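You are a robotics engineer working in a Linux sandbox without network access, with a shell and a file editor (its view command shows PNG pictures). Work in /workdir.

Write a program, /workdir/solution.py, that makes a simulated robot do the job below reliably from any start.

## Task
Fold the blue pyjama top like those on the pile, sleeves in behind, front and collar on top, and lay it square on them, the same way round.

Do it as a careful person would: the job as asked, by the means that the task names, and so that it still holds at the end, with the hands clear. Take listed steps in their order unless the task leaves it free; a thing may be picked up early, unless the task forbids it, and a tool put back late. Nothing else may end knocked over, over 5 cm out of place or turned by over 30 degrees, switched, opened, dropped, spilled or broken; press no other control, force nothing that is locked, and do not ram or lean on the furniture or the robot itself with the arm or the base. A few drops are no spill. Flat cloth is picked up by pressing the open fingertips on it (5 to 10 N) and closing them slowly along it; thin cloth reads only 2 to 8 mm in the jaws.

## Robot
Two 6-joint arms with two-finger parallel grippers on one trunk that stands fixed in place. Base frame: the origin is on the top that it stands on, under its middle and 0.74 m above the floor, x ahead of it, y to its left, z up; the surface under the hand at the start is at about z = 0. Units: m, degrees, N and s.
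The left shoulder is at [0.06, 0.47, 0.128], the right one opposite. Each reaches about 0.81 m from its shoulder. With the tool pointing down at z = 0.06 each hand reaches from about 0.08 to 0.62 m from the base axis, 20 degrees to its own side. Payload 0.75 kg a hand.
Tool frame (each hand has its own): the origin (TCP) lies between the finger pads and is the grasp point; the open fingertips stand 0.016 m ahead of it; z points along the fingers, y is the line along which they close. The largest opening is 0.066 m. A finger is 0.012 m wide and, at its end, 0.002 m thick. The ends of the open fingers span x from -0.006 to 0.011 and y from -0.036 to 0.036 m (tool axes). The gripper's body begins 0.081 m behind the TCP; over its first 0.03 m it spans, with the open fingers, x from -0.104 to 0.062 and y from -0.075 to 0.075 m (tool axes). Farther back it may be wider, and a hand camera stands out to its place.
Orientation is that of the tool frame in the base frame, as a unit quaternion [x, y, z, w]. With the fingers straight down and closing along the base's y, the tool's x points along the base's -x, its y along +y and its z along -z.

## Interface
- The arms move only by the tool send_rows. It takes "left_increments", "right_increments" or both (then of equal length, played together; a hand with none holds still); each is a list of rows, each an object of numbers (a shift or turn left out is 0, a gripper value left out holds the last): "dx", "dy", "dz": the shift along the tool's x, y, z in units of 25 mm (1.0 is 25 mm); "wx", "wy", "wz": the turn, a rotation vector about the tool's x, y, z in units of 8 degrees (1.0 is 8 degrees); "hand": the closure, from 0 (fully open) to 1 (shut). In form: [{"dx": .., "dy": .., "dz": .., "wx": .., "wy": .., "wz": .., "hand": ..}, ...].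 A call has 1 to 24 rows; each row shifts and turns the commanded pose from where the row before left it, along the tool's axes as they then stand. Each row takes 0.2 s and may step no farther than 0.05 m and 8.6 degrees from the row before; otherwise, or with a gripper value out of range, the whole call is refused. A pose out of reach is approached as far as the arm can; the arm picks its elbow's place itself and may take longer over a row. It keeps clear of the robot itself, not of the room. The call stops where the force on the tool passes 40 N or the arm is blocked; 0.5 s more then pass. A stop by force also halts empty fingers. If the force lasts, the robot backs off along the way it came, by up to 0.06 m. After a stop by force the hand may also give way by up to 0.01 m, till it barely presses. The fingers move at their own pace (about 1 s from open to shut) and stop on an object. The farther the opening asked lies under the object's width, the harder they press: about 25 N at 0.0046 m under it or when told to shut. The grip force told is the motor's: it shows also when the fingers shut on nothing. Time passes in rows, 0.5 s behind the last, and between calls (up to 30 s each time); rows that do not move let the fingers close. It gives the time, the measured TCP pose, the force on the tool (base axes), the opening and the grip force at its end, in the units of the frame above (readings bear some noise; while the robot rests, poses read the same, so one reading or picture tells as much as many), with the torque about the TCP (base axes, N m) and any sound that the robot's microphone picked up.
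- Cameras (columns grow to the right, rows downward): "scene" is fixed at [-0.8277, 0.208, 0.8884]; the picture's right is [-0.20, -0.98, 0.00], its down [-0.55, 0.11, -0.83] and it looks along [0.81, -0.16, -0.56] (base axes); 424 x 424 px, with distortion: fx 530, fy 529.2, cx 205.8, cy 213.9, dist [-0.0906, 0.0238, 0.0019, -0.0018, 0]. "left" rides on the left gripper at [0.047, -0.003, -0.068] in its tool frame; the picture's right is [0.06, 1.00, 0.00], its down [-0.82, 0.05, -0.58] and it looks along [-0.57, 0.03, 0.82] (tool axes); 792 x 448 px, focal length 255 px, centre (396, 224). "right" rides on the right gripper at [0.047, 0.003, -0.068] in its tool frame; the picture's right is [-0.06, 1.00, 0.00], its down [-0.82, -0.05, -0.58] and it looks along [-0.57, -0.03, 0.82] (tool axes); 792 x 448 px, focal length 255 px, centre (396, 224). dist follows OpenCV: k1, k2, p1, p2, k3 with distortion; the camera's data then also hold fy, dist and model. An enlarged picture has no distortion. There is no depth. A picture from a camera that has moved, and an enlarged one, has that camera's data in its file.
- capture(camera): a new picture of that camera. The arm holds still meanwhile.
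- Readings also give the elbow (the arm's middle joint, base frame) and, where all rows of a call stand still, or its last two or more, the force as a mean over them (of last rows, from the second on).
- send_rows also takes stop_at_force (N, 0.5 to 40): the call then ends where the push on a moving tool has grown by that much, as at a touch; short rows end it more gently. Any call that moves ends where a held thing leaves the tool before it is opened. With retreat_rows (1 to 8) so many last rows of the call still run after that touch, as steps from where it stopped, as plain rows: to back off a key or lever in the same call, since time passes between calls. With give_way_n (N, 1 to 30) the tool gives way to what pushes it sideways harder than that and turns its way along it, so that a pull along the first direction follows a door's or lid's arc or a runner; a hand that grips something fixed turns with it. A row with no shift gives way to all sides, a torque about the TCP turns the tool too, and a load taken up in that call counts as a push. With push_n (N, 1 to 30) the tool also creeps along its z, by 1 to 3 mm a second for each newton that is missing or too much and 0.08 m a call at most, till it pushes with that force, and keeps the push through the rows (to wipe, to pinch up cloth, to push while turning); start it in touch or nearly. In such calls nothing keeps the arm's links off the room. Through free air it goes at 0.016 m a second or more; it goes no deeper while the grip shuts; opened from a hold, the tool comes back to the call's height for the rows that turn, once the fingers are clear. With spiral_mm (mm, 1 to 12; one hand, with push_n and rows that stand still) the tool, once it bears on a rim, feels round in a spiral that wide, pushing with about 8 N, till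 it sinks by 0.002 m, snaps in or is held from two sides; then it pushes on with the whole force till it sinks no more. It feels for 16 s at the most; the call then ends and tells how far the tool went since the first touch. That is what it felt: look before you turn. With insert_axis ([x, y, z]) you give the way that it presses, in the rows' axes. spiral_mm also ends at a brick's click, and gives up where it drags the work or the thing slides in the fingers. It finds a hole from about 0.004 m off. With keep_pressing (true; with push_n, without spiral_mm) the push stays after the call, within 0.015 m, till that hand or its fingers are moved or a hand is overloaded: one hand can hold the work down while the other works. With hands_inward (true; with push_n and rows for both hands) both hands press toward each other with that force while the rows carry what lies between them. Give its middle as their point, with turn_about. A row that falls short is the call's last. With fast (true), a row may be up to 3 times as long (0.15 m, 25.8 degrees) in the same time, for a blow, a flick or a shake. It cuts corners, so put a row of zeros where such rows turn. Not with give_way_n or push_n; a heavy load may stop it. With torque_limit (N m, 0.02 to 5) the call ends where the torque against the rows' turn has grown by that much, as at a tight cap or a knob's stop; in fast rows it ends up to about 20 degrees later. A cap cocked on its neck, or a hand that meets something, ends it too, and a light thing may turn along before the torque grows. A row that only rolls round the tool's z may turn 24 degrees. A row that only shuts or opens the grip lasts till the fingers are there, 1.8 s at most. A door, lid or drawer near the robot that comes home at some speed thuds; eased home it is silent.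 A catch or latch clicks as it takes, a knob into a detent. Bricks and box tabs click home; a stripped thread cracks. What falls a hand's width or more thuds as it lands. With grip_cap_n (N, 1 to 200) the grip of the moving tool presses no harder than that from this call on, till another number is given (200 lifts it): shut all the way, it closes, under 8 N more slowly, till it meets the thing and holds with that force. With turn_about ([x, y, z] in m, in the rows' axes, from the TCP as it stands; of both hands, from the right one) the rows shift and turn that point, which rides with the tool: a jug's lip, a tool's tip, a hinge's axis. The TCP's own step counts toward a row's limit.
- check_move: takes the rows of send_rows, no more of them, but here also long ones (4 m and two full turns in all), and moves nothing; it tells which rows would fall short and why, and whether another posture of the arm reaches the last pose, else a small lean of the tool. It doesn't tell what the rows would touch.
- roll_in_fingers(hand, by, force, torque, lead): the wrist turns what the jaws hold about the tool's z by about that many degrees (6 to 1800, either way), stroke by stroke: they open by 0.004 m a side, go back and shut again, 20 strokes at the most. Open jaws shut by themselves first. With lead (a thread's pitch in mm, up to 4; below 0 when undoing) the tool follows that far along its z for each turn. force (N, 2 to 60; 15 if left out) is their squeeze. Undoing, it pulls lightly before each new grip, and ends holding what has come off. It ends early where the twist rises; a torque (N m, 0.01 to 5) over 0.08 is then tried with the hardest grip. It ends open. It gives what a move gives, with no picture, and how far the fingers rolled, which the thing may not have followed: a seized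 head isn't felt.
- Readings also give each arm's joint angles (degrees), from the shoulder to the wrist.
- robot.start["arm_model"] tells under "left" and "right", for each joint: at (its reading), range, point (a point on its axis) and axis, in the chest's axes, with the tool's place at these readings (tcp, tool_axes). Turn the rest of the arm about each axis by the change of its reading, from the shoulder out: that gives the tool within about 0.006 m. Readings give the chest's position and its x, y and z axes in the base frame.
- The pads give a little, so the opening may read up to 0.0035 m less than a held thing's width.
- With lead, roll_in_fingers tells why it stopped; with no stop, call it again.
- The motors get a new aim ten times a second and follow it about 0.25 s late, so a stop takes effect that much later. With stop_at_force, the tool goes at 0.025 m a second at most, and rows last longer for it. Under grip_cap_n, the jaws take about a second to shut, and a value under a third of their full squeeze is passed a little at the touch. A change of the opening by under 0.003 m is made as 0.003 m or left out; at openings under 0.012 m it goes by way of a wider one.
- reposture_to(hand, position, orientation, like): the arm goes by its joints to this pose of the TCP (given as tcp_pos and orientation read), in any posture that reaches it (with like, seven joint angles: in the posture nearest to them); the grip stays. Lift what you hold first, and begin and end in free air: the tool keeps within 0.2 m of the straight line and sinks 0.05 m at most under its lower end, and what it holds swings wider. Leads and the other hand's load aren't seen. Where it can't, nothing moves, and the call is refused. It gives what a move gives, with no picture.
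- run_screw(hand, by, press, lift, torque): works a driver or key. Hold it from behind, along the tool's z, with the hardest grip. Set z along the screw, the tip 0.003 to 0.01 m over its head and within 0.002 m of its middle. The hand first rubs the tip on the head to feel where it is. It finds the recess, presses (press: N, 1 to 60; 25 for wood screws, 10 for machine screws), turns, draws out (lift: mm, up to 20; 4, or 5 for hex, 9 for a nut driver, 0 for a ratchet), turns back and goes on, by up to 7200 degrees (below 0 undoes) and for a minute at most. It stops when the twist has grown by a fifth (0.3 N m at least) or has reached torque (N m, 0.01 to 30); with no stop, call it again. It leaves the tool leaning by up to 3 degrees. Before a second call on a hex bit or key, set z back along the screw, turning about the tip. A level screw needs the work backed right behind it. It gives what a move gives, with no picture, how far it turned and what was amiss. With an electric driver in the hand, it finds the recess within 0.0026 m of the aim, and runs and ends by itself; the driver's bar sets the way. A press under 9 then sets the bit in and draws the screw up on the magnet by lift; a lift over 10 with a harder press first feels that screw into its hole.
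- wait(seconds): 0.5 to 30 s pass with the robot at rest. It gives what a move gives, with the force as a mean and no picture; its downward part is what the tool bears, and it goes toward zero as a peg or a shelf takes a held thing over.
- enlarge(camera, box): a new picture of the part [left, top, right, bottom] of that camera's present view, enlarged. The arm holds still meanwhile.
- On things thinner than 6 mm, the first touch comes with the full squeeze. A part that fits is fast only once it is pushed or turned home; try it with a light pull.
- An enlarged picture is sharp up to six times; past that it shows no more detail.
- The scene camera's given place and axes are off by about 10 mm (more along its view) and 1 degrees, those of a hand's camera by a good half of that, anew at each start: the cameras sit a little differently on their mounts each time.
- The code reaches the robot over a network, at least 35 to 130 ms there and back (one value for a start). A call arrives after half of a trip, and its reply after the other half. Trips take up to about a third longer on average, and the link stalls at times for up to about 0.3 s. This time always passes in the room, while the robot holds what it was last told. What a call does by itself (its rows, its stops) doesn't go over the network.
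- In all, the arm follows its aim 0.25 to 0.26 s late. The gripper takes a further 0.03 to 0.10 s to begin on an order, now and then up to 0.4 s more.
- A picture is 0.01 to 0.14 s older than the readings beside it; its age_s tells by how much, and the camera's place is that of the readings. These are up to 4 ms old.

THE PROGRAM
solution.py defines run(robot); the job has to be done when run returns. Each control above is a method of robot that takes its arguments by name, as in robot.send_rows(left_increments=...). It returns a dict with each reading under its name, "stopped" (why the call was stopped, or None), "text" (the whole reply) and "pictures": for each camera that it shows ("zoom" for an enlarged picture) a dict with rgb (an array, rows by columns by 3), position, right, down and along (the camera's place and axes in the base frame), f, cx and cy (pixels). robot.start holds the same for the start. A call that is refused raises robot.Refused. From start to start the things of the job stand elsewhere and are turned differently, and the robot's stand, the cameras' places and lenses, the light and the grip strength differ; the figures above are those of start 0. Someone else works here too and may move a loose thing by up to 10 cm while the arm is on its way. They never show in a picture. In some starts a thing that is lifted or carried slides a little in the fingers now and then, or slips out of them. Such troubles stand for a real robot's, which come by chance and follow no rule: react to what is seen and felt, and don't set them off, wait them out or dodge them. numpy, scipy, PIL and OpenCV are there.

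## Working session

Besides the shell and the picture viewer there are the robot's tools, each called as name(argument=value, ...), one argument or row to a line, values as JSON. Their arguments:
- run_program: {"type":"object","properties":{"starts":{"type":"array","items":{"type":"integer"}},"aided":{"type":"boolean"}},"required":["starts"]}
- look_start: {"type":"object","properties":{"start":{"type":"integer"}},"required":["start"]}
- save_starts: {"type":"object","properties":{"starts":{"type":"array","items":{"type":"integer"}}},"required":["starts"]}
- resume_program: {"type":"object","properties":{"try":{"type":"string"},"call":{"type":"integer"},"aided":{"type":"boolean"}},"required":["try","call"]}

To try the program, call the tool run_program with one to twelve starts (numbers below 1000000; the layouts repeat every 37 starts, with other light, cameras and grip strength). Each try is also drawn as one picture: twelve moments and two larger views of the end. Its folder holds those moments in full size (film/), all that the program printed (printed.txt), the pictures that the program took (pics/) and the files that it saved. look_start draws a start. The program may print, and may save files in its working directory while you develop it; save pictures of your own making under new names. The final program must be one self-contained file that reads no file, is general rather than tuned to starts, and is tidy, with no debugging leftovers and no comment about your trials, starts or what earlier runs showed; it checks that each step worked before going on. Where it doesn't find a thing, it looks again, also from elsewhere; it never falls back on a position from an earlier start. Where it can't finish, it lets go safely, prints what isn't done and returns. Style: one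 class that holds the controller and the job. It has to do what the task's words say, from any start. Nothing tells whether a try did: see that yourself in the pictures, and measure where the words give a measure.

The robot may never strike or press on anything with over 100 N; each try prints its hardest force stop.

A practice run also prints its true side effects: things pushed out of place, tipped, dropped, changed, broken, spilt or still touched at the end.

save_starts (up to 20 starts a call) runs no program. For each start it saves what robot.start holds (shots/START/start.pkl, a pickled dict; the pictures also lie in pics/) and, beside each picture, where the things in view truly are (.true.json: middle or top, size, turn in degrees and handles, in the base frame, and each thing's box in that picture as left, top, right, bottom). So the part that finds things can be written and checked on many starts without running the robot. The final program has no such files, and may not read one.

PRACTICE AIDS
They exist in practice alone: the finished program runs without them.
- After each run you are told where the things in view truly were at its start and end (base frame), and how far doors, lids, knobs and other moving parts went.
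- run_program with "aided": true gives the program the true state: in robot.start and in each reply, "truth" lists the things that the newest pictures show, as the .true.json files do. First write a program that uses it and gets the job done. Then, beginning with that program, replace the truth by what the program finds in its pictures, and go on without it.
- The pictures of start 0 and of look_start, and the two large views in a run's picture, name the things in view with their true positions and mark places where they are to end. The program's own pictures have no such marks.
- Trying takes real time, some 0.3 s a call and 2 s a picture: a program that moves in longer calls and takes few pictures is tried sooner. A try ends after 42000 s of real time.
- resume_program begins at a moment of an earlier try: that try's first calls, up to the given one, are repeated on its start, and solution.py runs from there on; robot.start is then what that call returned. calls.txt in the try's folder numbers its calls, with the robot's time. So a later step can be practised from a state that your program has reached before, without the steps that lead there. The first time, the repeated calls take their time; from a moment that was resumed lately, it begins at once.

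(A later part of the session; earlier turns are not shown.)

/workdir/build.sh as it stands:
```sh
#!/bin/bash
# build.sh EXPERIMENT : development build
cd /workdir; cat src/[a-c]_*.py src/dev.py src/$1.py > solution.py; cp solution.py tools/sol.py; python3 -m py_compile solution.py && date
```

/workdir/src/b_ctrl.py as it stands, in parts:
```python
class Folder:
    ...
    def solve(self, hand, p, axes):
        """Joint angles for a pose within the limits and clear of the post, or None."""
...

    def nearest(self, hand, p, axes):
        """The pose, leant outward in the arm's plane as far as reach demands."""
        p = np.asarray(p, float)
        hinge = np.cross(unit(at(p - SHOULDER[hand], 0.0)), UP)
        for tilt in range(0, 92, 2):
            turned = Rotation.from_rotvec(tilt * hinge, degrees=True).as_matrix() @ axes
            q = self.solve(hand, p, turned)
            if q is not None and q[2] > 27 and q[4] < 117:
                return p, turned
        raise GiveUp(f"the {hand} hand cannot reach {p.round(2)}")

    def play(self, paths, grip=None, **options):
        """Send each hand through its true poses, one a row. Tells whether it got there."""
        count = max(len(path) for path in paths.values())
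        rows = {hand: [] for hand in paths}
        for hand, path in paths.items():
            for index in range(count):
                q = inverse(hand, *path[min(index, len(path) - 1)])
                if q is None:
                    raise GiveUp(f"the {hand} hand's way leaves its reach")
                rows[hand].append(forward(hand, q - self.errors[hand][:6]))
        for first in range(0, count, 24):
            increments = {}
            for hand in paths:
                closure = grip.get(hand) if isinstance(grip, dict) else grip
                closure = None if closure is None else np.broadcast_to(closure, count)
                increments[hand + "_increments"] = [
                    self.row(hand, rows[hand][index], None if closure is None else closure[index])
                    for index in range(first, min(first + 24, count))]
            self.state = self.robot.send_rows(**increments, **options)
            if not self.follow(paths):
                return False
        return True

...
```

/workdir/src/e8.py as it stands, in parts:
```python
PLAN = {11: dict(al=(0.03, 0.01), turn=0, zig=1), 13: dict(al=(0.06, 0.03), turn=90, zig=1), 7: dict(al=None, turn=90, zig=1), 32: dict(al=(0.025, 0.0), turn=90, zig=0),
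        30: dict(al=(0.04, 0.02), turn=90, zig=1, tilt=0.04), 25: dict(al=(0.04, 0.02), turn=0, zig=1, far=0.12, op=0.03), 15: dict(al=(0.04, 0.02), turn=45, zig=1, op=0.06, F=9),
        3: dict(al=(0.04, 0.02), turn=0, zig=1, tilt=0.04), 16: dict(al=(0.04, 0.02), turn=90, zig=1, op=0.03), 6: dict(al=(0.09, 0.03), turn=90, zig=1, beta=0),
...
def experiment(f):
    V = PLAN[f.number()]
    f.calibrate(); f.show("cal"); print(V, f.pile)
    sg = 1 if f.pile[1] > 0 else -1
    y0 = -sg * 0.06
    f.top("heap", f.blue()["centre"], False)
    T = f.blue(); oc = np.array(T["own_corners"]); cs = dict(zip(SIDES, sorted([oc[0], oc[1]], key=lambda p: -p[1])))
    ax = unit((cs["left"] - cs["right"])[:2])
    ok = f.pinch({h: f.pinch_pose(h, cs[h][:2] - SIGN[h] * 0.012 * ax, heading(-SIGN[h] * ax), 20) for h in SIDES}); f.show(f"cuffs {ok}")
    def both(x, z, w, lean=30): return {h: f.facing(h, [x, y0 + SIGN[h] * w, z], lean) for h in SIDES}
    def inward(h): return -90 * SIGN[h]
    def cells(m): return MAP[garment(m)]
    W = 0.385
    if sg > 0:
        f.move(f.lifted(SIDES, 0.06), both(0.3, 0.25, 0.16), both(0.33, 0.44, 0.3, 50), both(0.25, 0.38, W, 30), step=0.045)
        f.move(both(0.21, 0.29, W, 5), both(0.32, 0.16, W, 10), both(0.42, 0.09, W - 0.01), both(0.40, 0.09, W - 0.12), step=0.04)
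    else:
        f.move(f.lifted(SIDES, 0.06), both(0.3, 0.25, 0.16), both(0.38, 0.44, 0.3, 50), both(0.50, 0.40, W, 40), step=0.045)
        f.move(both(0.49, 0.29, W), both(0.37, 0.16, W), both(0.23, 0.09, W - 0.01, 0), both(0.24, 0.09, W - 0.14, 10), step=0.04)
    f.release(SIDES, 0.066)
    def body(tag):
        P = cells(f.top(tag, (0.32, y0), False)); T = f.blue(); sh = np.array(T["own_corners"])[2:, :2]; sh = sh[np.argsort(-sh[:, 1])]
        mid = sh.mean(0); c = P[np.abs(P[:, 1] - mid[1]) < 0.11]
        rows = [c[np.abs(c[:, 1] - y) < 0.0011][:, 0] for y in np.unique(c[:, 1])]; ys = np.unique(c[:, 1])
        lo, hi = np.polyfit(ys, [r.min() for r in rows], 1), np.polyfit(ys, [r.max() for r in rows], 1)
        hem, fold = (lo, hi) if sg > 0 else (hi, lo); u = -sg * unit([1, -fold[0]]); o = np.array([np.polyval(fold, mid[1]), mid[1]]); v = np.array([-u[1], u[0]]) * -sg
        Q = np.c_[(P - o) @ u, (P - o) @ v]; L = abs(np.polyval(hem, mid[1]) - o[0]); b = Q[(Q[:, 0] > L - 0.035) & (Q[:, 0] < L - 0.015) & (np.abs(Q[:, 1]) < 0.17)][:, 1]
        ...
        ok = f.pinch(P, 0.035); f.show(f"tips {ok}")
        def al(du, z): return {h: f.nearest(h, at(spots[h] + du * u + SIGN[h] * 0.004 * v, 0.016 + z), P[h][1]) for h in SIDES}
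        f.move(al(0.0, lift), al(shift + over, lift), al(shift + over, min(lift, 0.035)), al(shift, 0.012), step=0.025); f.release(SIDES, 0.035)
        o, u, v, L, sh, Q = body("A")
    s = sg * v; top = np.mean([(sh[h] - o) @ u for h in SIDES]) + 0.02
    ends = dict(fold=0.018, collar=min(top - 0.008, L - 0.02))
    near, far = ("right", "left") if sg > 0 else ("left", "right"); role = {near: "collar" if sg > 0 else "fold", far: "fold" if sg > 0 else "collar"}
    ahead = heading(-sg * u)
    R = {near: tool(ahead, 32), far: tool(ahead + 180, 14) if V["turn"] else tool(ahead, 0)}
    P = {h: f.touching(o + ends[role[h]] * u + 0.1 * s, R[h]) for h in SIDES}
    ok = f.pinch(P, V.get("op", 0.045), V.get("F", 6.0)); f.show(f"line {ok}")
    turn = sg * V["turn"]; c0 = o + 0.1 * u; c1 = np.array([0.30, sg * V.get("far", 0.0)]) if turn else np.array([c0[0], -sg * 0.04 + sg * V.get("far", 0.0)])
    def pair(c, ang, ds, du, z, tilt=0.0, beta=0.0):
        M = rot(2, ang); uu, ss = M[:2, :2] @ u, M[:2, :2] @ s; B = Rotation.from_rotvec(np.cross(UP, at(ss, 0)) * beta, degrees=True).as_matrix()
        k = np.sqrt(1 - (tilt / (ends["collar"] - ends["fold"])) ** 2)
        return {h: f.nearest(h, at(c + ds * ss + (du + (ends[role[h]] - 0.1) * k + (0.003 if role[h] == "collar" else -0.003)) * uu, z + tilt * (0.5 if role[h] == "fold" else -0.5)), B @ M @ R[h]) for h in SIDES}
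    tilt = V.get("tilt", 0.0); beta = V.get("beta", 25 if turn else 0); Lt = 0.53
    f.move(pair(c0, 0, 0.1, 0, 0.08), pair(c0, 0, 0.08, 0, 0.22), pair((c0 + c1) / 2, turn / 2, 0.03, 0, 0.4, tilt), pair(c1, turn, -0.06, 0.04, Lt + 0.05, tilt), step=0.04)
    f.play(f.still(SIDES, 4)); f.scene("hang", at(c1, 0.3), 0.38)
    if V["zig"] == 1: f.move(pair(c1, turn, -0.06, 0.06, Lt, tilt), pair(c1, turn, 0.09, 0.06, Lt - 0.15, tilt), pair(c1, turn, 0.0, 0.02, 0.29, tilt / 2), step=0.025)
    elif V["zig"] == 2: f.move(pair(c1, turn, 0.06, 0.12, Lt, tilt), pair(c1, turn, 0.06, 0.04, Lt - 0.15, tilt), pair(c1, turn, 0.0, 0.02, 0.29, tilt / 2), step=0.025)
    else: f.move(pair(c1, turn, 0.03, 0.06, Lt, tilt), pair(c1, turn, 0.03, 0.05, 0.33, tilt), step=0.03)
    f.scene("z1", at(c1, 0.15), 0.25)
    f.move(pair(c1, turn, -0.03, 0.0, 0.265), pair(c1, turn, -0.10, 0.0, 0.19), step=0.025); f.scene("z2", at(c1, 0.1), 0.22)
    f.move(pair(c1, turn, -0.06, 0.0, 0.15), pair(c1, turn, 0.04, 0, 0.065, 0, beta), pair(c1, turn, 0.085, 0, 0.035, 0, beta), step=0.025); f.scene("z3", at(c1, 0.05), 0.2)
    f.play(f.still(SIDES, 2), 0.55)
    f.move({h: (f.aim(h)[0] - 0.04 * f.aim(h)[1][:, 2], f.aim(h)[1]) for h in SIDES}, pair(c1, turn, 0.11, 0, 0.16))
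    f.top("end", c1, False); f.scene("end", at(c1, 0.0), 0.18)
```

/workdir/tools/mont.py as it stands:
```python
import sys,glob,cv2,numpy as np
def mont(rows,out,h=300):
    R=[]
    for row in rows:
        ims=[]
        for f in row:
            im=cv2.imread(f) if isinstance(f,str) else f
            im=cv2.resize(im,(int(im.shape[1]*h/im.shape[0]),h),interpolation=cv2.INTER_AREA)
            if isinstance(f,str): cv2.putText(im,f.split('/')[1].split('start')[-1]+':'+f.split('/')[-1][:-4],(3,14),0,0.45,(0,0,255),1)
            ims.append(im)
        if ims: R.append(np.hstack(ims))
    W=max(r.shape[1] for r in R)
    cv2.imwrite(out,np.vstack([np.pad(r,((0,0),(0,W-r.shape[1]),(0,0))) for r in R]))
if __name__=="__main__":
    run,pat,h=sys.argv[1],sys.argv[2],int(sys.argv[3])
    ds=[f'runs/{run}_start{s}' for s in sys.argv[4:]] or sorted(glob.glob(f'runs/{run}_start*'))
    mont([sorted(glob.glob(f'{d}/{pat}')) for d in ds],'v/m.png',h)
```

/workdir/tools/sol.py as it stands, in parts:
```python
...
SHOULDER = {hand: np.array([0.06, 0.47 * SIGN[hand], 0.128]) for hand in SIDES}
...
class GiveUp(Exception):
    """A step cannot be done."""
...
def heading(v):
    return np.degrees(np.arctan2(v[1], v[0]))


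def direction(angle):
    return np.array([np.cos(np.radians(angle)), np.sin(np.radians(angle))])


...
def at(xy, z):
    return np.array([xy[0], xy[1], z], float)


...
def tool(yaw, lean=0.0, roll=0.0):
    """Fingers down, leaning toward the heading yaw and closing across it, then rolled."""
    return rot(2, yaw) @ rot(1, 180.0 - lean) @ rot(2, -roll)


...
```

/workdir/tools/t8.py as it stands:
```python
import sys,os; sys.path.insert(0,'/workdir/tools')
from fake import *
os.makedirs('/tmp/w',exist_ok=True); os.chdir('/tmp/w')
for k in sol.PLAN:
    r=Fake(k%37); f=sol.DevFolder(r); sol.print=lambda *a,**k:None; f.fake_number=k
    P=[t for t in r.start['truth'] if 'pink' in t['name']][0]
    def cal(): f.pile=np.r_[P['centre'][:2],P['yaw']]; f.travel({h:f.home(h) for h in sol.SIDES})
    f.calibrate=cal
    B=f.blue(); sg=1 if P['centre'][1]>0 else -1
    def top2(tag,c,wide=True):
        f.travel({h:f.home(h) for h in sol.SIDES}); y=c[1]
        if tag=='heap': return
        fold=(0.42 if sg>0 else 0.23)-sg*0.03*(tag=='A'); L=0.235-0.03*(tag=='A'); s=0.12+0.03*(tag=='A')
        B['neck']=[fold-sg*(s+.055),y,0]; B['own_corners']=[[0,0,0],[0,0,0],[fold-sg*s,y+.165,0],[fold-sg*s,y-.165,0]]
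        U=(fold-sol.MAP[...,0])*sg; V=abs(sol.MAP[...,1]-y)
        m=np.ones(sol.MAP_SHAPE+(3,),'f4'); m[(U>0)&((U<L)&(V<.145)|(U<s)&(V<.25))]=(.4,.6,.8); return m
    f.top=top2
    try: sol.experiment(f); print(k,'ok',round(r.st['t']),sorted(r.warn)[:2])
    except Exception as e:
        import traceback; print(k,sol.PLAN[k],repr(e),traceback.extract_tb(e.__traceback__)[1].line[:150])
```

```bash
cd /workdir && python3 - <<'E'
s=open('src/e8.py').read()
s=s.replace("y0 = -sg * 0.06","y0 = -sg * 0.045")
s=s.replace("R = {near: tool(ahead, 32), far: tool(ahead + 180, 14) if V[\"turn\"] else tool(ahead, 0)}","R = {near: tool(ahead, 38 if V[\"turn\"] else 30), far: tool(ahead + 180, 8) if V[\"turn\"] else tool(ahead, 0)}")
s=s.replace("""c1 = np.array([0.30, sg * V.get("far", 0.0)]) if turn else np.array([c0[0], -sg * 0.04 + sg * V.get("far", 0.0)])""","""c1 = np.array([0.27, 0.0]) if turn else np.array([0.28, sg * (0.04 + V.get("far", 0.0))])""")
s=s.replace("pair(c1, turn, -0.06, 0.04, Lt + 0.05, tilt), step=0.04)","pair(c1, turn, -0.04 - V.get('far', 0), 0.02, Lt + 0.03, tilt), step=0.04)")
s=s.replace("pair(c1, turn, -0.06, 0.06, Lt, tilt), pair(c1, turn, 0.09, 0.06, Lt - 0.15, tilt)","pair(c1, turn, -0.05 - V.get('far', 0), 0.04, Lt - 0.01, tilt), pair(c1, turn, 0.09, 0.05, Lt - 0.15, tilt)")
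s=s.replace("pair(c1, turn, 0.03, 0.06, Lt, tilt)","pair(c1, turn, 0.02, 0.03, Lt - 0.03, tilt)")
s=s.replace("pair(c1, turn, 0.06, 0.12, Lt, tilt)","pair(c1, turn, 0.06, 0.11, Lt, tilt)")
s=s.replace("far=0.12, op=0.03","far=0.05, op=0.03").replace("both(0.23, 0.09, W - 0.01, 0), both(0.24","both(0.215, 0.09, W - 0.01, 0), both(0.23")
open('src/e8.py','w').write(s)
s=open('tools/t8.py').read().replace("else 0.23)","else 0.215)")
open('tools/t8.py','w').write(s)
E
./build.sh e8 && python3 tools/t8.py
```

```text
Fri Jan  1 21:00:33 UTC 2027
11 {'al': (0.03, 0.01), 'turn': 0, 'zig': 1} GiveUp('the right hand cannot reach [0.16 0.13 0.38]') if V["zig"] == 1: f.move(pair(c1, turn, -0.05 - V.get('far', 0), 0.04, Lt - 0.01, tilt), pair(c1, turn, 0.09, 0.05, Lt - 0.15, tilt), pair(c1, turn, 0
13 {'al': (0.06, 0.03), 'turn': 90, 'zig': 1} GiveUp('the right hand cannot reach [ 0.23 -0.06  0.06]') f.move(pair(c1, turn, -0.06, 0.0, 0.15), pair(c1, turn, 0.04, 0, 0.065, 0, beta), pair(c1, turn, 0.085, 0, 0.035, 0, beta), step=0.025); f.scene("z3",
7 {'al': None, 'turn': 90, 'zig': 1} GiveUp('the right hand cannot reach [ 0.23 -0.03  0.06]') f.move(pair(c1, turn, -0.06, 0.0, 0.15), pair(c1, turn, 0.04, 0, 0.065, 0, beta), pair(c1, turn, 0.085, 0, 0.035, 0, beta), step=0.025); f.scene("z3",
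32 {'al': (0.025, 0.0), 'turn': 90, 'zig': 0} GiveUp('the right hand cannot reach [ 0.23 -0.06  0.06]') f.move(pair(c1, turn, -0.06, 0.0, 0.15), pair(c1, turn, 0.04, 0, 0.065, 0, beta), pair(c1, turn, 0.085, 0, 0.035, 0, beta), step=0.025); f.scene("z3",
30 {'al': (0.04, 0.02), 'turn': 90, 'zig': 1, 'tilt': 0.04} GiveUp('the right hand cannot reach [ 0.23 -0.06  0.06]') f.move(pair(c1, turn, -0.06, 0.0, 0.15), pair(c1, turn, 0.04, 0, 0.065, 0, beta), pair(c1, turn, 0.085, 0, 0.035, 0, beta), step=0.025); f.scene("z3",
25 {'al': (0.04, 0.02), 'turn': 0, 'zig': 1, 'far': 0.05, 'op': 0.03} GiveUp('the right hand cannot reach [0.16 0.18 0.38]') if V["zig"] == 1: f.move(pair(c1, turn, -0.05 - V.get('far', 0), 0.04, Lt - 0.01, tilt), pair(c1, turn, 0.09, 0.05, Lt - 0.15, tilt), pair(c1, turn, 0
15 {'al': (0.04, 0.02), 'turn': 45, 'zig': 1, 'op': 0.06, 'F': 9} GiveUp('the right hand cannot reach [0.16 0.01 0.04]') f.move(pair(c1, turn, -0.06, 0.0, 0.15), pair(c1, turn, 0.04, 0, 0.065, 0, beta), pair(c1, turn, 0.085, 0, 0.035, 0, beta), step=0.025); f.scene("z3",
3 ok 58 []
16 {'al': (0.04, 0.02), 'turn': 90, 'zig': 1, 'op': 0.03} GiveUp('the left hand cannot reach [0.23 0.08 0.06]') f.move(pair(c1, turn, -0.06, 0.0, 0.15), pair(c1, turn, 0.04, 0, 0.065, 0, beta), pair(c1, turn, 0.085, 0, 0.035, 0, beta), step=0.025); f.scene("z3",
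6 ok 59 []
23 {'al': (0.04, 0.02), 'turn': 90, 'zig': 2, 'beta': 45} GiveUp('the left hand cannot reach [0.23 0.08 0.06]') f.move(pair(c1, turn, -0.06, 0.0, 0.15), pair(c1, turn, 0.04, 0, 0.065, 0, beta), pair(c1, turn, 0.085, 0, 0.035, 0, beta), step=0.025); f.scene("z3",
19 ok 45 []
```

```bash
cd /workdir && python3 - <<'E'
s=open('src/e8.py').read()
s=s.replace("""c1 = np.array([0.27, 0.0]) if turn else np.array([0.28, sg""","""c1 = np.array([0.33, 0.0]) if turn else np.array([0.33 if sg > 0 else 0.29, sg""")
s=s.replace("pair(c1, turn, -0.04 - V.get('far', 0), 0.02, Lt + 0.03, tilt)","pair(c1, turn, -0.03 - V.get('far', 0), 0.02, Lt + 0.025, tilt)")
open('src/e8.py','w').write(s)
E
./build.sh e8 && python3 tools/t8.py
```

```text
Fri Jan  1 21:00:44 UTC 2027
11 {'al': (0.03, 0.01), 'turn': 0, 'zig': 1} GiveUp('the right hand cannot reach [0.21 0.13 0.38]') if V["zig"] == 1: f.move(pair(c1, turn, -0.05 - V.get('far', 0), 0.04, Lt - 0.01, tilt), pair(c1, turn, 0.09, 0.05, Lt - 0.15, tilt), pair(c1, turn, 0
13 {'al': (0.06, 0.03), 'turn': 90, 'zig': 1} GiveUp('the right hand cannot reach [ 0.29 -0.06  0.06]') f.move(pair(c1, turn, -0.06, 0.0, 0.15), pair(c1, turn, 0.04, 0, 0.065, 0, beta), pair(c1, turn, 0.085, 0, 0.035, 0, beta), step=0.025); f.scene("z3",
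7 {'al': None, 'turn': 90, 'zig': 1} GiveUp('the right hand cannot reach [ 0.29 -0.03  0.06]') f.move(pair(c1, turn, -0.06, 0.0, 0.15), pair(c1, turn, 0.04, 0, 0.065, 0, beta), pair(c1, turn, 0.085, 0, 0.035, 0, beta), step=0.025); f.scene("z3",
32 {'al': (0.025, 0.0), 'turn': 90, 'zig': 0} GiveUp('the right hand cannot reach [ 0.29 -0.06  0.06]') f.move(pair(c1, turn, -0.06, 0.0, 0.15), pair(c1, turn, 0.04, 0, 0.065, 0, beta), pair(c1, turn, 0.085, 0, 0.035, 0, beta), step=0.025); f.scene("z3",
30 {'al': (0.04, 0.02), 'turn': 90, 'zig': 1, 'tilt': 0.04} GiveUp('the right hand cannot reach [ 0.29 -0.06  0.06]') f.move(pair(c1, turn, -0.06, 0.0, 0.15), pair(c1, turn, 0.04, 0, 0.065, 0, beta), pair(c1, turn, 0.085, 0, 0.035, 0, beta), step=0.025); f.scene("z3",
25 {'al': (0.04, 0.02), 'turn': 0, 'zig': 1, 'far': 0.05, 'op': 0.03} GiveUp('the right hand cannot reach [0.21 0.18 0.38]') if V["zig"] == 1: f.move(pair(c1, turn, -0.05 - V.get('far', 0), 0.04, Lt - 0.01, tilt), pair(c1, turn, 0.09, 0.05, Lt - 0.15, tilt), pair(c1, turn, 0
15 ok 58 ['right limit t=38 [ 0.29 -0.08  0.56] None', 'right limit t=42 [ 0.29 -0.08  0.56] None']
3 ok 58 []
16 {'al': (0.04, 0.02), 'turn': 90, 'zig': 1, 'op': 0.03} GiveUp('the left hand cannot reach [0.29 0.08 0.06]') f.move(pair(c1, turn, -0.06, 0.0, 0.15), pair(c1, turn, 0.04, 0, 0.065, 0, beta), pair(c1, turn, 0.085, 0, 0.035, 0, beta), step=0.025); f.scene("z3",
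6 ok 59 []
23 {'al': (0.04, 0.02), 'turn': 90, 'zig': 2, 'beta': 45} GiveUp('the left hand cannot reach [0.29 0.08 0.06]') f.move(pair(c1, turn, -0.06, 0.0, 0.15), pair(c1, turn, 0.04, 0, 0.065, 0, beta), pair(c1, turn, 0.085, 0, 0.035, 0, beta), step=0.025); f.scene("z3",
19 ok 44 []
```

```bash
cd /workdir && python3 - <<'E'
s=open('src/b_ctrl.py').read()
a=s.index("    def nearest(self, hand, p, axes):"); b=s.index("    def play(self")
s=s[:a]+'''    def nearest(self, hand, p, axes):
        """The pose, leant over as little as the arm's reach and joints demand."""
        p = np.asarray(p, float)
        outward = heading(p - SHOULDER[hand])
        for tilt in range(0, 92, 2):
            for swing in (0, 180, 30, -30, 60, -60, 90, -90, 135, -135):
                hinge = at(direction(outward + swing - 90), 0.0)
                turned = Rotation.from_rotvec(tilt * hinge, degrees=True).as_matrix() @ axes
                q = self.solve(hand, p, turned)
                if q is not None and q[2] > 27 and 14 < q[4] < 117:
                    return p, turned
        raise GiveUp(f"the {hand} hand cannot reach {p.round(2)}")

'''+s[b:]
open('src/b_ctrl.py','w').write(s)
E
./build.sh e8 && python3 tools/t8.py
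```

```text
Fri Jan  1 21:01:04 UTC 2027
11 ok 57 ['right limit t=42 [0.23 0.07 0.33] None']
13 ok 58 []
7 ok 48 ['right limit t=28 [ 0.36 -0.06  0.56] None', 'right limit t=33 [ 0.36 -0.06  0.56] None']
32 ok 59 []
30 ok 57 []
25 ok 57 []
15 ok 57 ['right limit t=38 [ 0.29 -0.08  0.56] None', 'right limit t=42 [ 0.29 -0.08  0.56] None']
3 ok 58 []
16 ok 58 []
6 ok 59 []
23 ok 60 []
19 ok 44 []
```

```bash
cd /workdir && sed -i 's/q\[2\] > 27 and 14 < q\[4\] < 117/q[2] > 32 and 14 < q[4] < 117/' src/b_ctrl.py && ./build.sh e8 && python3 tools/t8.py
```

```text
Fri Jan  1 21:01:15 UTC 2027
11 ok 56 []
13 ok 58 []
7 ok 48 []
32 ok 59 []
30 ok 57 []
25 ok 57 []
15 ok 57 []
3 ok 58 []
16 ok 58 []
6 ok 59 []
23 ok 60 []
19 ok 44 []
```

run_program(
  starts=[11,13,7,32,30,25,15,3,16,6,23,19],
  aided=true,
)

```text
start 11: the program ran to its end; ended at 153 s after 125 calls; force stops 0; side effects: none; picture: runs/011_start11/film.png
truly, at the start (base frame, m): blue pyjama top middle [0.237, 0.094, 0.028], its own corners (two of the hem, then the upper outer ends) [[0.217, 0.0, 0.004], [0.195, 0.209, 0.002], [0.245, 0.109, 0.001], [0.26, 0.097, 0.001]], the middle of its top edge [0.167, 0.123, 0.002], 16% lying open; folded pink pyjama top middle [0.295, 0.447, 0.039], turned 77.0 degrees; folded green pyjama top middle [0.283, 0.438, 0.013], turned 74.0 degrees
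truly, at the end (base frame, m): blue pyjama top middle [0.361, 0.055, 0.02], its own corners (two of the hem, then the upper outer ends) [[0.36, -0.061, 0.002], [0.41, 0.119, 0.001], [0.299, 0.113, 0.008], [0.313, 0.064, 0.007]], the middle of its top edge [0.293, 0.02, 0.025], 18% lying open; folded pink pyjama top middle [0.295, 0.447, 0.039], turned 77.0 degrees; folded green pyjama top middle [0.283, 0.438, 0.013], turned 74.0 degrees

start 13: the program ran to its end; ended at 147 s after 124 calls; force stops 0; side effects: none; picture: runs/011_start13/film.png
truly, at the start (base frame, m): blue pyjama top middle [0.308, 0.023, 0.028], its own corners (two of the hem, then the upper outer ends) [[0.283, -0.07, 0.004], [0.271, 0.14, 0.002], [0.317, 0.038, 0.001], [0.331, 0.025, 0.001]], the middle of its top edge [0.239, 0.056, 0.002], 16% lying open; folded pink pyjama top middle [0.319, 0.517, 0.039], turned 111.0 degrees; folded green pyjama top middle [0.329, 0.498, 0.013], turned 108.0 degrees
truly, at the end (base frame, m): blue pyjama top middle [0.314, 0.026, 0.017], its own corners (two of the hem, then the upper outer ends) [[0.383, 0.029, 0.002], [0.222, 0.065, 0.002], [0.281, -0.042, 0.009], [0.313, -0.075, 0.001]], the middle of its top edge [0.337, -0.091, 0.003], 19% lying open; folded pink pyjama top middle [0.319, 0.517, 0.039], turned 111.0 degrees; folded green pyjama top middle [0.329, 0.498, 0.013], turned 108.0 degrees

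start 7: the program ran to its end; ended at 139 s after 113 calls; force stops 0; side effects: none; picture: runs/011_start7/film.png
truly, at the start (base frame, m): blue pyjama top middle [0.28, -0.08, 0.028], its own corners (two of the hem, then the upper outer ends) [[0.293, -0.174, 0.004], [0.201, 0.015, 0.002], [0.283, -0.062, 0.001], [0.301, -0.068, 0.001]], the middle of its top edge [0.204, -0.076, 0.002], 15% lying open; folded pink pyjama top middle [0.305, 0.389, 0.039], turned 118.0 degrees; folded green pyjama top middle [0.313, 0.37, 0.013], turned 115.0 degrees
truly, at the end (base frame, m): blue pyjama top middle [0.329, 0.028, 0.017], its own corners (two of the hem, then the upper outer ends) [[0.459, 0.003, 0.006], [0.211, 0.064, 0.002], [0.278, -0.018, 0.001], [0.333, -0.015, 0.002]], the middle of its top edge [0.337, -0.062, 0.034], 22% lying open; folded pink pyjama top middle [0.305, 0.389, 0.039], turned 118.0 degrees; folded green pyjama top middle [0.313, 0.37, 0.013], turned 115.0 degrees
truly, parts that move: dial turns from 0 (shut) to 355 (open) degrees: 0 at the start, 0 to 0 on the way, 0 at the end

start 32: the program ran to its end; ended at 154 s after 126 calls; force stops 0; side effects: none; picture: runs/011_start32/film.png
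truly, at the start (base frame, m): blue pyjama top middle [0.263, -0.088, 0.028], its own corners (two of the hem, then the upper outer ends) [[0.272, -0.184, 0.004], [0.189, 0.009, 0.002], [0.267, -0.071, 0.001], [0.284, -0.078, 0.001]], the middle of its top edge [0.188, -0.081, 0.002], 15% lying open; folded pink pyjama top middle [0.315, 0.423, 0.039], turned 94.0 degrees; folded green pyjama top middle [0.317, 0.409, 0.013], turned 91.0 degrees
truly, at the end (base frame, m): blue pyjama top middle [0.327, 0.023, 0.019], its own corners (two of the hem, then the upper outer ends) [[0.408, 0.006, 0.006], [0.234, 0.056, 0.002], [0.283, -0.028, 0.008], [0.341, -0.048, 0.015]], the middle of its top edge [0.352, -0.062, 0.027], 18% lying open; folded pink pyjama top middle [0.315, 0.423, 0.039], turned 94.0 degrees; folded green pyjama top middle [0.317, 0.409, 0.013], turned 91.0 degrees

start 30: the program ran to its end; ended at 146 s after 126 calls; force stops 1, the hardest at 43 N; side effects: none; picture: runs/011_start30/film.png
truly, at the start (base frame, m): blue pyjama top middle [0.266, -0.006, 0.028], its own corners (two of the hem, then the upper outer ends) [[0.256, -0.101, 0.004], [0.211, 0.104, 0.002], [0.272, 0.01, 0.001], [0.289, 0.0, 0.001]], the middle of its top edge [0.193, 0.015, 0.002], 16% lying open; folded pink pyjama top middle [0.313, 0.413, 0.039], turned 59.0 degrees; folded green pyjama top middle [0.297, 0.41, 0.013], turned 56.0 degrees
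truly, at the end (base frame, m): blue pyjama top middle [0.346, 0.018, 0.021], its own corners (two of the hem, then the upper outer ends) [[0.447, -0.036, 0.002], [0.253, 0.044, 0.005], [0.301, -0.055, 0.014], [0.349, -0.079, 0.017]], the middle of its top edge [0.355, -0.037, 0.022], 19% lying open; folded pink pyjama top middle [0.313, 0.413, 0.039], turned 59.0 degrees; folded green pyjama top middle [0.297, 0.41, 0.013], turned 56.0 degrees
truly, parts that move: dial turns from 0 (shut) to 355 (open) degrees: 0 at the start, 0 to 0 on the way, 0 at the end

start 25: the program ran to its end; ended at 143 s after 125 calls; force stops 0; side effects: none; picture: runs/011_start25/film.png
truly, at the start (base frame, m): blue pyjama top middle [0.304, 0.0, 0.028], its own corners (two of the hem, then the upper outer ends) [[0.28, -0.093, 0.004], [0.266, 0.117, 0.002], [0.312, 0.015, 0.001], [0.327, 0.003, 0.001]], the middle of its top edge [0.235, 0.032, 0.002], 16% lying open; folded pink pyjama top middle [0.327, 0.395, 0.039], turned 59.0 degrees; folded green pyjama top middle [0.311, 0.392, 0.013], turned 56.0 degrees
truly, at the end (base frame, m): blue pyjama top middle [0.367, 0.101, 0.018], its own corners (two of the hem, then the upper outer ends) [[0.377, -0.05, 0.015], [0.334, 0.21, 0.004], [0.291, 0.146, 0.021], [0.297, 0.14, 0.011]], the middle of its top edge [0.234, 0.079, 0.011], 26% lying open; folded pink pyjama top middle [0.327, 0.395, 0.039], turned 59.0 degrees; folded green pyjama top middle [0.311, 0.392, 0.013], turned 56.0 degrees

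start 15: the program ran to its end; ended at 144 s after 127 calls; force stops 2, the hardest at 41 N; side effects: none; picture: runs/011_start15/film.png
truly, at the start (base frame, m): blue pyjama top middle [0.308, -0.074, 0.028], its own corners (two of the hem, then the upper outer ends) [[0.263, -0.158, 0.004], [0.3, 0.049, 0.002], [0.321, -0.061, 0.001], [0.332, -0.077, 0.001]], the middle of its top edge [0.25, -0.026, 0.002], 15% lying open; folded pink pyjama top middle [0.324, 0.323, 0.039], turned 122.0 degrees; folded green pyjama top middle [0.33, 0.303, 0.013], turned 119.0 degrees
truly, at the end (base frame, m): blue pyjama top middle [0.34, 0.014, 0.018], its own corners (two of the hem, then the upper outer ends) [[0.377, -0.043, 0.003], [0.318, 0.134, 0.002], [0.255, 0.025, 0.005], [0.298, -0.011, 0.002]], the middle of its top edge [0.288, -0.063, 0.012], 20% lying open; folded pink pyjama top middle [0.324, 0.323, 0.039], turned 122.0 degrees; folded green pyjama top middle [0.33, 0.303, 0.013], turned 119.0 degrees

start 3: the program ran to its end; ended at 140 s after 127 calls; force stops 0; side effects: none; picture: runs/011_start3/film.png
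truly, at the start (base frame, m): blue pyjama top middle [0.177, 0.206, 0.028], its own corners (two of the hem, then the upper outer ends) [[0.148, 0.297, 0.004], [0.272, 0.127, 0.002], [0.178, 0.188, 0.001], [0.159, 0.191, 0.001]], the middle of its top edge [0.253, 0.215, 0.002], 15% lying open; dial middle [0.548, -0.54, 0.048], turned to 0.0 degrees (shut 0.0, open 355.0); kitchen timer middle [0.548, -0.54, 0.017], turned -105.0 degrees; folded pink pyjama top middle [0.23, -0.298, 0.039], turned -103.0 degrees; folded green pyjama top middle [0.242, -0.288, 0.013], turned -105.0 degrees
truly, at the end (base frame, m): blue pyjama top middle [0.369, 0.048, 0.007], its own corners (two of the hem, then the upper outer ends) [[0.195, 0.28, 0.006], [0.242, -0.161, 0.005], [0.448, -0.124, 0.006], [0.442, 0.204, 0.014]], the middle of its top edge [0.493, 0.041, 0.008], 51% lying open; folded pink pyjama top middle [0.23, -0.298, 0.039], turned -103.0 degrees; folded green pyjama top middle [0.242, -0.288, 0.013], turned -105.0 degrees
truly, parts that move: dial turns from 0 (shut) to 355 (open) degrees: 0 at the start, 0 to 0 on the way, 0 at the end

start 16: the program ran to its end; ended at 150 s after 126 calls; force stops 1, the hardest at 51 N; side effects: none; picture: runs/011_start16/film.png
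truly, at the start (base frame, m): blue pyjama top middle [0.157, 0.157, 0.028], its own corners (two of the hem, then the upper outer ends) [[0.205, 0.239, 0.004], [0.162, 0.034, 0.002], [0.145, 0.144, 0.001], [0.134, 0.16, 0.001]], the middle of its top edge [0.215, 0.107, 0.002], 16% lying open; dial middle [0.548, -0.54, 0.048], turned to 0.0 degrees (shut 0.0, open 355.0); kitchen timer middle [0.548, -0.54, 0.017], turned -105.0 degrees; folded pink pyjama top middle [0.234, -0.289, 0.039], turned -92.0 degrees; folded green pyjama top middle [0.24, -0.276, 0.013], turned -95.0 degrees
truly, at the end (base frame, m): blue pyjama top middle [0.342, -0.046, 0.025], its own corners (two of the hem, then the upper outer ends) [[0.386, 0.087, 0.006], [0.237, -0.098, 0.002], [0.32, -0.033, 0.028], [0.383, -0.128, 0.013]], the middle of its top edge [0.361, -0.073, 0.085], 20% lying open; folded pink pyjama top middle [0.234, -0.289, 0.039], turned -92.0 degrees; folded green pyjama top middle [0.24, -0.276, 0.013], turned -95.0 degrees
truly, parts that move: dial turns from 0 (shut) to 355 (open) degrees: 0 at the start, 0 to 0 on the way, 0 at the end

start 6: the program ran to its end; ended at 150 s after 127 calls; force stops 0; side effects: none; picture: runs/011_start6/film.png
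truly, at the start (base frame, m): blue pyjama top middle [0.189, 0.23, 0.028], its own corners (two of the hem, then the upper outer ends) [[0.187, 0.326, 0.004], [0.256, 0.128, 0.002], [0.185, 0.214, 0.001], [0.167, 0.222, 0.001]], the middle of its top edge [0.264, 0.218, 0.002], 15% lying open; dial middle [0.548, -0.54, 0.048], turned to 0.0 degrees (shut 0.0, open 355.0); kitchen timer middle [0.548, -0.54, 0.017], turned -105.0 degrees; folded pink pyjama top middle [0.235, -0.254, 0.039], turned -58.0 degrees; folded green pyjama top middle [0.23, -0.235, 0.013], turned -61.0 degrees
truly, at the end (base frame, m): blue pyjama top middle [0.34, 0.031, 0.018], its own corners (two of the hem, then the upper outer ends) [[0.365, 0.041, 0.002], [0.3, 0.113, 0.005], [0.257, 0.001, 0.001], [0.309, 0.044, 0.01]], the middle of its top edge [0.366, -0.038, 0.018], 20% lying open; folded pink pyjama top middle [0.235, -0.254, 0.039], turned -58.0 degrees; folded green pyjama top middle [0.23, -0.235, 0.013], turned -61.0 degrees
truly, parts that move: dial turns from 0 (shut) to 355 (open) degrees: 0 at the start, 0 to 0 on the way, 0 at the end

start 23: the program ran to its end; ended at 114 s after 105 calls; force stops 0; side effects: none; picture: runs/011_start23/film.png
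truly, at the start (base frame, m): blue pyjama top middle [0.131, 0.219, 0.028], its own corners (two of the hem, then the upper outer ends) [[0.106, 0.311, 0.004], [0.22, 0.135, 0.002], [0.13, 0.201, 0.001], [0.111, 0.205, 0.001]], the middle of its top edge [0.206, 0.224, 0.002], 16% lying open; dial middle [0.548, -0.54, 0.048], turned to 0.0 degrees (shut 0.0, open 355.0); kitchen timer middle [0.548, -0.54, 0.017], turned -105.0 degrees; folded pink pyjama top middle [0.245, -0.257, 0.039], turned -99.0 degrees; folded green pyjama top middle [0.256, -0.246, 0.013], turned -101.0 degrees
truly, at the end (base frame, m): blue pyjama top middle [0.336, -0.152, 0.024], its own corners (two of the hem, then the upper outer ends) [[0.093, 0.105, 0.007], [0.221, -0.201, 0.058], [0.445, -0.314, 0.002], [0.4, -0.047, 0.005]], the middle of its top edge [0.47, -0.204, 0.002], 43% lying open; folded pink pyjama top middle [0.245, -0.257, 0.039], turned -99.0 degrees; folded green pyjama top middle [0.256, -0.246, 0.013], turned -101.0 degrees; dial middle [0.548, -0.54, 0.048], turned to 0.0 degrees (shut 0.0, open 355.0); kitchen timer middle [0.548, -0.54, 0.017], turned -105.0 degrees
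truly, parts that move: dial turns from 0 (shut) to 355 (open) degrees: 0 at the start, 0 to 0 on the way, 0 at the end
goal.get(hand, now[hand])) for hand in now}
                    ~~~~~~~~~~~~~^^^^^^^^^^^^^^^^^^^^^^^^^^^^^^^^^^^^^^^^^^^^
  File "solution.py", line 373, in straight
    raise GiveUp(f"the {hand} hand cannot reach {end[0].round(2)}")
<run_path>.GiveUp: the left hand cannot reach [ 0.22 -0.28  0.04]

start 19: the program ran to its end; ended at 131 s after 115 calls; force stops 0; side effects: none; picture: runs/011_start19/film.png
truly, at the start (base frame, m): blue pyjama top middle [0.15, 0.179, 0.028], its own corners (two of the hem, then the upper outer ends) [[0.147, 0.275, 0.004], [0.218, 0.078, 0.002], [0.146, 0.162, 0.001], [0.128, 0.17, 0.001]], the middle of its top edge [0.225, 0.168, 0.002], 16% lying open; dial middle [0.548, -0.54, 0.048], turned to 0.0 degrees (shut 0.0, open 355.0); kitchen timer middle [0.548, -0.54, 0.017], turned -105.0 degrees; folded pink pyjama top middle [0.249, -0.24, 0.039], turned -124.0 degrees; folded green pyjama top middle [0.266, -0.238, 0.013], turned -126.0 degrees
truly, at the end (base frame, m): blue pyjama top middle [0.281, -0.06, 0.018], its own corners (two of the hem, then the upper outer ends) [[0.244, -0.05, 0.006], [0.221, -0.101, 0.001], [0.318, -0.094, 0.006], [0.368, -0.037, 0.005]], the middle of its top edge [0.368, -0.052, 0.034], 19% lying open; folded pink pyjama top middle [0.258, -0.274, 0.039], turned -124.0 degrees; folded green pyjama top middle [0.272, -0.262, 0.013], turned -127.0 degrees
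truly, parts that move: dial turns from 0 (shut) to 355 (open) degrees: 0 at the start, 0 to 0 on the way, 0 at the end
```

```bash
cd /workdir && cat > tools/pk.py <<'E'
import sys,glob; sys.path.insert(0,'/workdir/tools')
from mont import mont
import cv2
def pick(run,s,tags,crop=(110,410,0,360)):
    out=[]
    for t in tags:
        t,_,k=t.partition('#')
        fs=sorted(glob.glob(f'runs/{run}_start{s}/s*_{t}.jpg'))
        for f in fs[int(k or 0):][:1]:
            im=cv2.imread(f)
            if im.shape[1]==520: im=im[crop[2]:crop[3], crop[0]:crop[1]].copy()
            k=im.shape[0]/360
            cv2.putText(im,f"{s} {t}",(3,int(16*k)),0,0.55*k,(0,0,255),1+int(k>1.5))
            out.append(im)
    return out
if __name__=="__main__":
    run,tags,h,out=sys.argv[1],sys.argv[2].split(','),int(sys.argv[3]),sys.argv[4]
    mont([pick(run,s,tags,(140,380,20,300)) for s in sys.argv[5:]],f'v/{out}.png',h)
E
python3 tools/pk.py 011 L,A,hang,z2,z3,end,end#1 280 m 11 13 32 30; python3 tools/pk.py 011 L,A,hang,z2,z3,end,end#1 280 m2 25 15 7 6;  python3 tools/pk.py 011 L,A,hang,z2,z3,end,end#1 280 m3 3 16 23 19; grep -h "origin\|^\[line\|^\[tips\|stopped" runs/011_start{11,13,32,30,25,15,7,6,3,16,19}/log.txt | cut -c1-200
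```

```text
   #81 send_rows ['push_n']: stopped in row 6 (left hand): the held thing left the tool; the commanded pose is now the measured one
L origin [ 0.438 -0.053] u [-0.999  0.046] len 0.23 neck 0.17 shoulders [0.132 0.136] [ 0.152 -0.164] hem v -0.1546041080219216 0.1261118916913907
[tips True] #95 t=106.3 wall=707 | l [0.341 0.121 0.021] e[ 3. -2. 10.] Fz8.3 g2.7 | r [ 0.318 -0.23   0.02 ] e[5. 1. 9.] Fz8.8 g2.7
A origin [ 0.406 -0.051] u [-0.999  0.052] len 0.199 neck 0.141 shoulders [0.131 0.14 ] [ 0.151 -0.165] hem v -0.15542560298318434 0.12513099300170982
[line True] #107 t=127.8 wall=969 | l [0.392 0.046 0.021] e[-1. -4.  8.] Fz7.9 g7.4 | r [0.269 0.059 0.02 ] e[ 6.  3. 12.] Fz9.8 g3.9
L origin [ 0.424 -0.044] u [-0.999  0.043] len 0.229 neck 0.174 shoulders [0.134 0.135] [ 0.155 -0.166] hem v -0.14619598010174292 0.12615510920387088
[tips True] #94 t=94.4 wall=582 | l [0.332 0.132 0.02 ] e[ 3. -2. 10.] Fz9.2 g2.2 | r [ 0.311 -0.225  0.019] e[3. 1. 9.] Fz10.2 g3.1
A origin [ 0.38  -0.041] u [-0.999  0.045] len 0.19 neck 0.196 shoulders [0.144 0.145] [ 0.157 -0.17 ] hem v -0.1481486158533429 0.12820106160948538
[line True] #106 t=116.5 wall=908 | l [0.37  0.058 0.02 ] e[ 3. -1.  8.] Fz7.5 g6.0 | r [0.228 0.07  0.021] e[ 1.  4. 11.] Fz9.6 g5.0
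L origin [ 0.436 -0.05 ] u [-1.     0.027] len 0.224 neck 0.168 shoulders [0.127 0.129] [ 0.158 -0.165] hem v -0.1412374867162985 0.13487804449436197
[tips True] #96 t=110.5 wall=756 | l [0.338 0.127 0.021] e[ 2. -4. 10.] Fz8.9 g2.5 | r [ 0.328 -0.231  0.019] e[ 6. -0.  9.] Fz9.0 g4.3
A origin [ 0.412 -0.048] u [-1.     0.026] len 0.201 neck 0.161 shoulders [0.131 0.139] [ 0.156 -0.163] hem v -0.14241505853822803 0.1337513421340071
[line True] #108 t=127.7 wall=914 | l [0.399 0.049 0.022] e[ 1. -4.  8.] Fz7.0 g5.4 | r [0.27  0.055 0.021] e[ 2. -1. 12.] Fz8.0 g3.6
L origin [ 0.415 -0.038] u [-0.999  0.05 ] len 0.212 neck 0.17 shoulders [0.126 0.128] [ 0.156 -0.169] hem v -0.1476933571171508 0.1372527609033153
[tips True] #94 t=99.5 wall=732 | l [0.328 0.138 0.022] e[ 2. -4. 11.] Fz9.5 g4.1 | r [ 0.302 -0.219  0.021] e[ 5.  2. 10.] Fz9.8 g3.0
A origin [ 0.385 -0.039] u [-0.999  0.054] len 0.182 neck 0.142 shoulders [0.11  0.122] [ 0.154 -0.166] hem v -0.14631768967880612 0.1386731039562637
   #105 send_rows ['fast']: stopped in row 2 (left hand): the force on the tool passed its limit at 43 N (the readings are from after the stop) (hand on the other arm); the commanded pose is now the m
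   #106 send_rows ['fast']: stopped in row 2 (left hand): the arm was blocked (hand on the other arm); the commanded pose is now the measured one
   #107 send_rows []: stopped in row 4 (left hand): the arm was blocked (hand on the other arm); the commanded pose is now the measured one
[line True] #108 t=120.0 wall=949 | l [0.382 0.07  0.021] e[ 5. -3.  7.] Fz13.3 g1.9 | r [0.298 0.055 0.024] e[ 6.  6. 13.] Fz9.3 g4.1
L origin [ 0.445 -0.044] u [-0.997  0.077] len 0.227 neck 0.174 shoulders [0.136 0.131] [ 0.15  -0.171] hem v -0.1506496116477622 0.12347228607564267
[tips True] #95 t=97.2 wall=645 | l [0.354 0.129 0.019] e[ 4. -3. 10.] Fz9.7 g1.4 | r [ 0.329 -0.226  0.02 ] e[6. 1. 9.] Fz9.5 g2.9
A origin [ 0.415 -0.041] u [-0.995  0.096] len 0.196 neck 0.148 shoulders [0.141 0.132] [ 0.146 -0.172] hem v -0.15507558610274444 0.12149252896701723
[line True] #107 t=117.9 wall=1046 | l [0.41  0.055 0.019] e[ 4. -5.  8.] Fz7.7 g1.9 | r [0.278 0.075 0.021] e[ 3.  1. 11.] Fz9.5 g4.1
L origin [ 0.455 -0.043] u [-0.995  0.103] len 0.23 neck 0.175 shoulders [0.134 0.137] [ 0.147 -0.175] hem v -0.1560153721785704 0.12140062442795464
[tips True] #95 t=94.0 wall=551 | l [0.368 0.13  0.022] e[ 4. -4. 11.] Fz9.1 g3.0 | r [ 0.338 -0.225  0.021] e[ 7.  2. 10.] Fz9.1 g3.3
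A origin [ 0.42  -0.038] u [-0.993  0.117] len 0.195 neck 0.145 shoulders [0.146 0.14 ] [ 0.139 -0.173] hem v -0.15934037180679883 0.11850820812354748
   #105 send_rows ['fast']: stopped in row 8 (right hand): the force on the tool passed its limit at 41 N (the readings are from after the stop) (hand on the other arm); the commanded pose is now the 
   #106 send_rows ['fast']: stopped in row 2 (right hand): the force on the tool passed its limit at 40 N (the readings are from after the stop) (hand on the other arm); the commanded pose is now the 
[line True] #109 t=115.0 wall=817 | l [0.418 0.057 0.022] e[ 3. -6.  8.] Fz8.9 g4.3 | r [0.287 0.082 0.021] e[ 6.  4. 15.] Fz13.3 g4.6
L origin [ 0.393 -0.051] u [-1.     0.001] len 0.192 neck 0.165 shoulders [0.12  0.125] [ 0.165 -0.166] hem v -0.1466143238939377 0.15138559858062212
[line True] #95 t=108.1 wall=816 | l [0.38  0.051 0.02 ] e[4. 2. 7.] Fz8.0 g6.1 | r [0.26  0.052 0.022] e[ 3.  4. 13.] Fz8.9 g4.8
L origin [0.295 0.024] u [1.    0.014] len 0.205 neck 0.167 shoulders [0.129 0.115] [ 0.163 -0.167] hem v -0.14840121133475404 0.15162539053743865
[tips False] #95 t=94.3 wall=624 | l [0.401 0.211 0.02 ] e[1. 2. 8.] Fz7.6 g2.2 | r [ 0.392 -0.163  0.021] e[ 4. -0.  9.] Fz11.5 g0.0
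A origin [0.326 0.035] u [ 0.987 -0.163] len 0.177 neck 0.143 shoulders [0.098 0.112] [ 0.177 -0.142] hem v -0.1329083564579358 0.16103720810964056
   #105 send_rows ['fast']: stopped in row 9 (left hand): the arm was blocked; the commanded pose is now the measured one
[line True] #108 t=123.0 wall=1085 | l [ 0.35  -0.074  0.022] e[15. -5. 22.] Fz8.1 g3.4 | r [ 0.433 -0.086  0.02 ] e[ 6. -3.  7.] Fz8.7 g6.0
L origin [0.32  0.042] u [0.999 0.054] len 0.174 neck 0.173 shoulders [0.132 0.123] [ 0.159 -0.172] hem v -0.15864311820297544 0.1500964559475983
[tips True] #94 t=97.1 wall=590 | l [0.418 0.224 0.02 ] e[ 0. -3. 10.] Fz10.4 g2.2 | r [ 0.429 -0.146  0.023] e[ 2. -0.  9.] Fz7.5 g2.0
A origin [0.322 0.04 ] u [0.999 0.039] len 0.172 neck 0.171 shoulders [0.128 0.12 ] [ 0.16 -0.17] hem v -0.15378338240611525 0.1547639966816059
[line False] #108 t=113.9 wall=707 | l [0.397 0.05  0.178] e[-5. -2.  6.] Fz-1.8 g0.0 | r [ 0.451 -0.048  0.098] e[-0. -1.  8.] Fz2.5 g0.0
L origin [0.302 0.024] u [1.    0.006] len 0.188 neck 0.171 shoulders [0.13  0.124] [ 0.164 -0.166] hem v -0.15497667758503325 0.15313204203421638
[tips True] #95 t=102.9 wall=819 | l [0.408 0.211 0.02 ] e[3. 1. 8.] Fz9.1 g2.4 | r [ 0.4   -0.162  0.021] e[ 2. -1.  9.] Fz8.5 g3.1
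A origin [0.315 0.022] u [1.    0.023] len 0.175 neck 0.159 shoulders [0.136 0.114] [ 0.159 -0.165] hem v -0.15570937717987643 0.152807649057189
   #105 send_rows ['fast']: stopped in row 9 (left hand): the arm was blocked; the commanded pose is now the measured one
[line False] #108 t=125.3 wall=1120 | l [ 0.365 -0.082  0.021] e[0. 0. 0.] Fz8.0 g0.0 | r [ 0.456 -0.075  0.021] e[0. 0. 0.] Fz13.1 g1.7
   #116 send_rows []: stopped in row 12 (left hand): the force on the tool passed its limit at 51 N (the readings are from after the stop) (hand on the other arm); the commanded pose is now the measur
L origin [0.29  0.027] u [1.    0.003] len 0.22 neck 0.169 shoulders [0.131 0.125] [ 0.165 -0.165] hem v -0.14153424632122819 0.14245337734402538
[line True] #97 t=107.2 wall=942 | l [ 0.311 -0.081  0.02 ] e[ 4. -8. 11.] Fz8.5 g6.7 | r [ 0.427 -0.072  0.02 ] e[-2.  1.  8.] Fz7.1 g6.3
```

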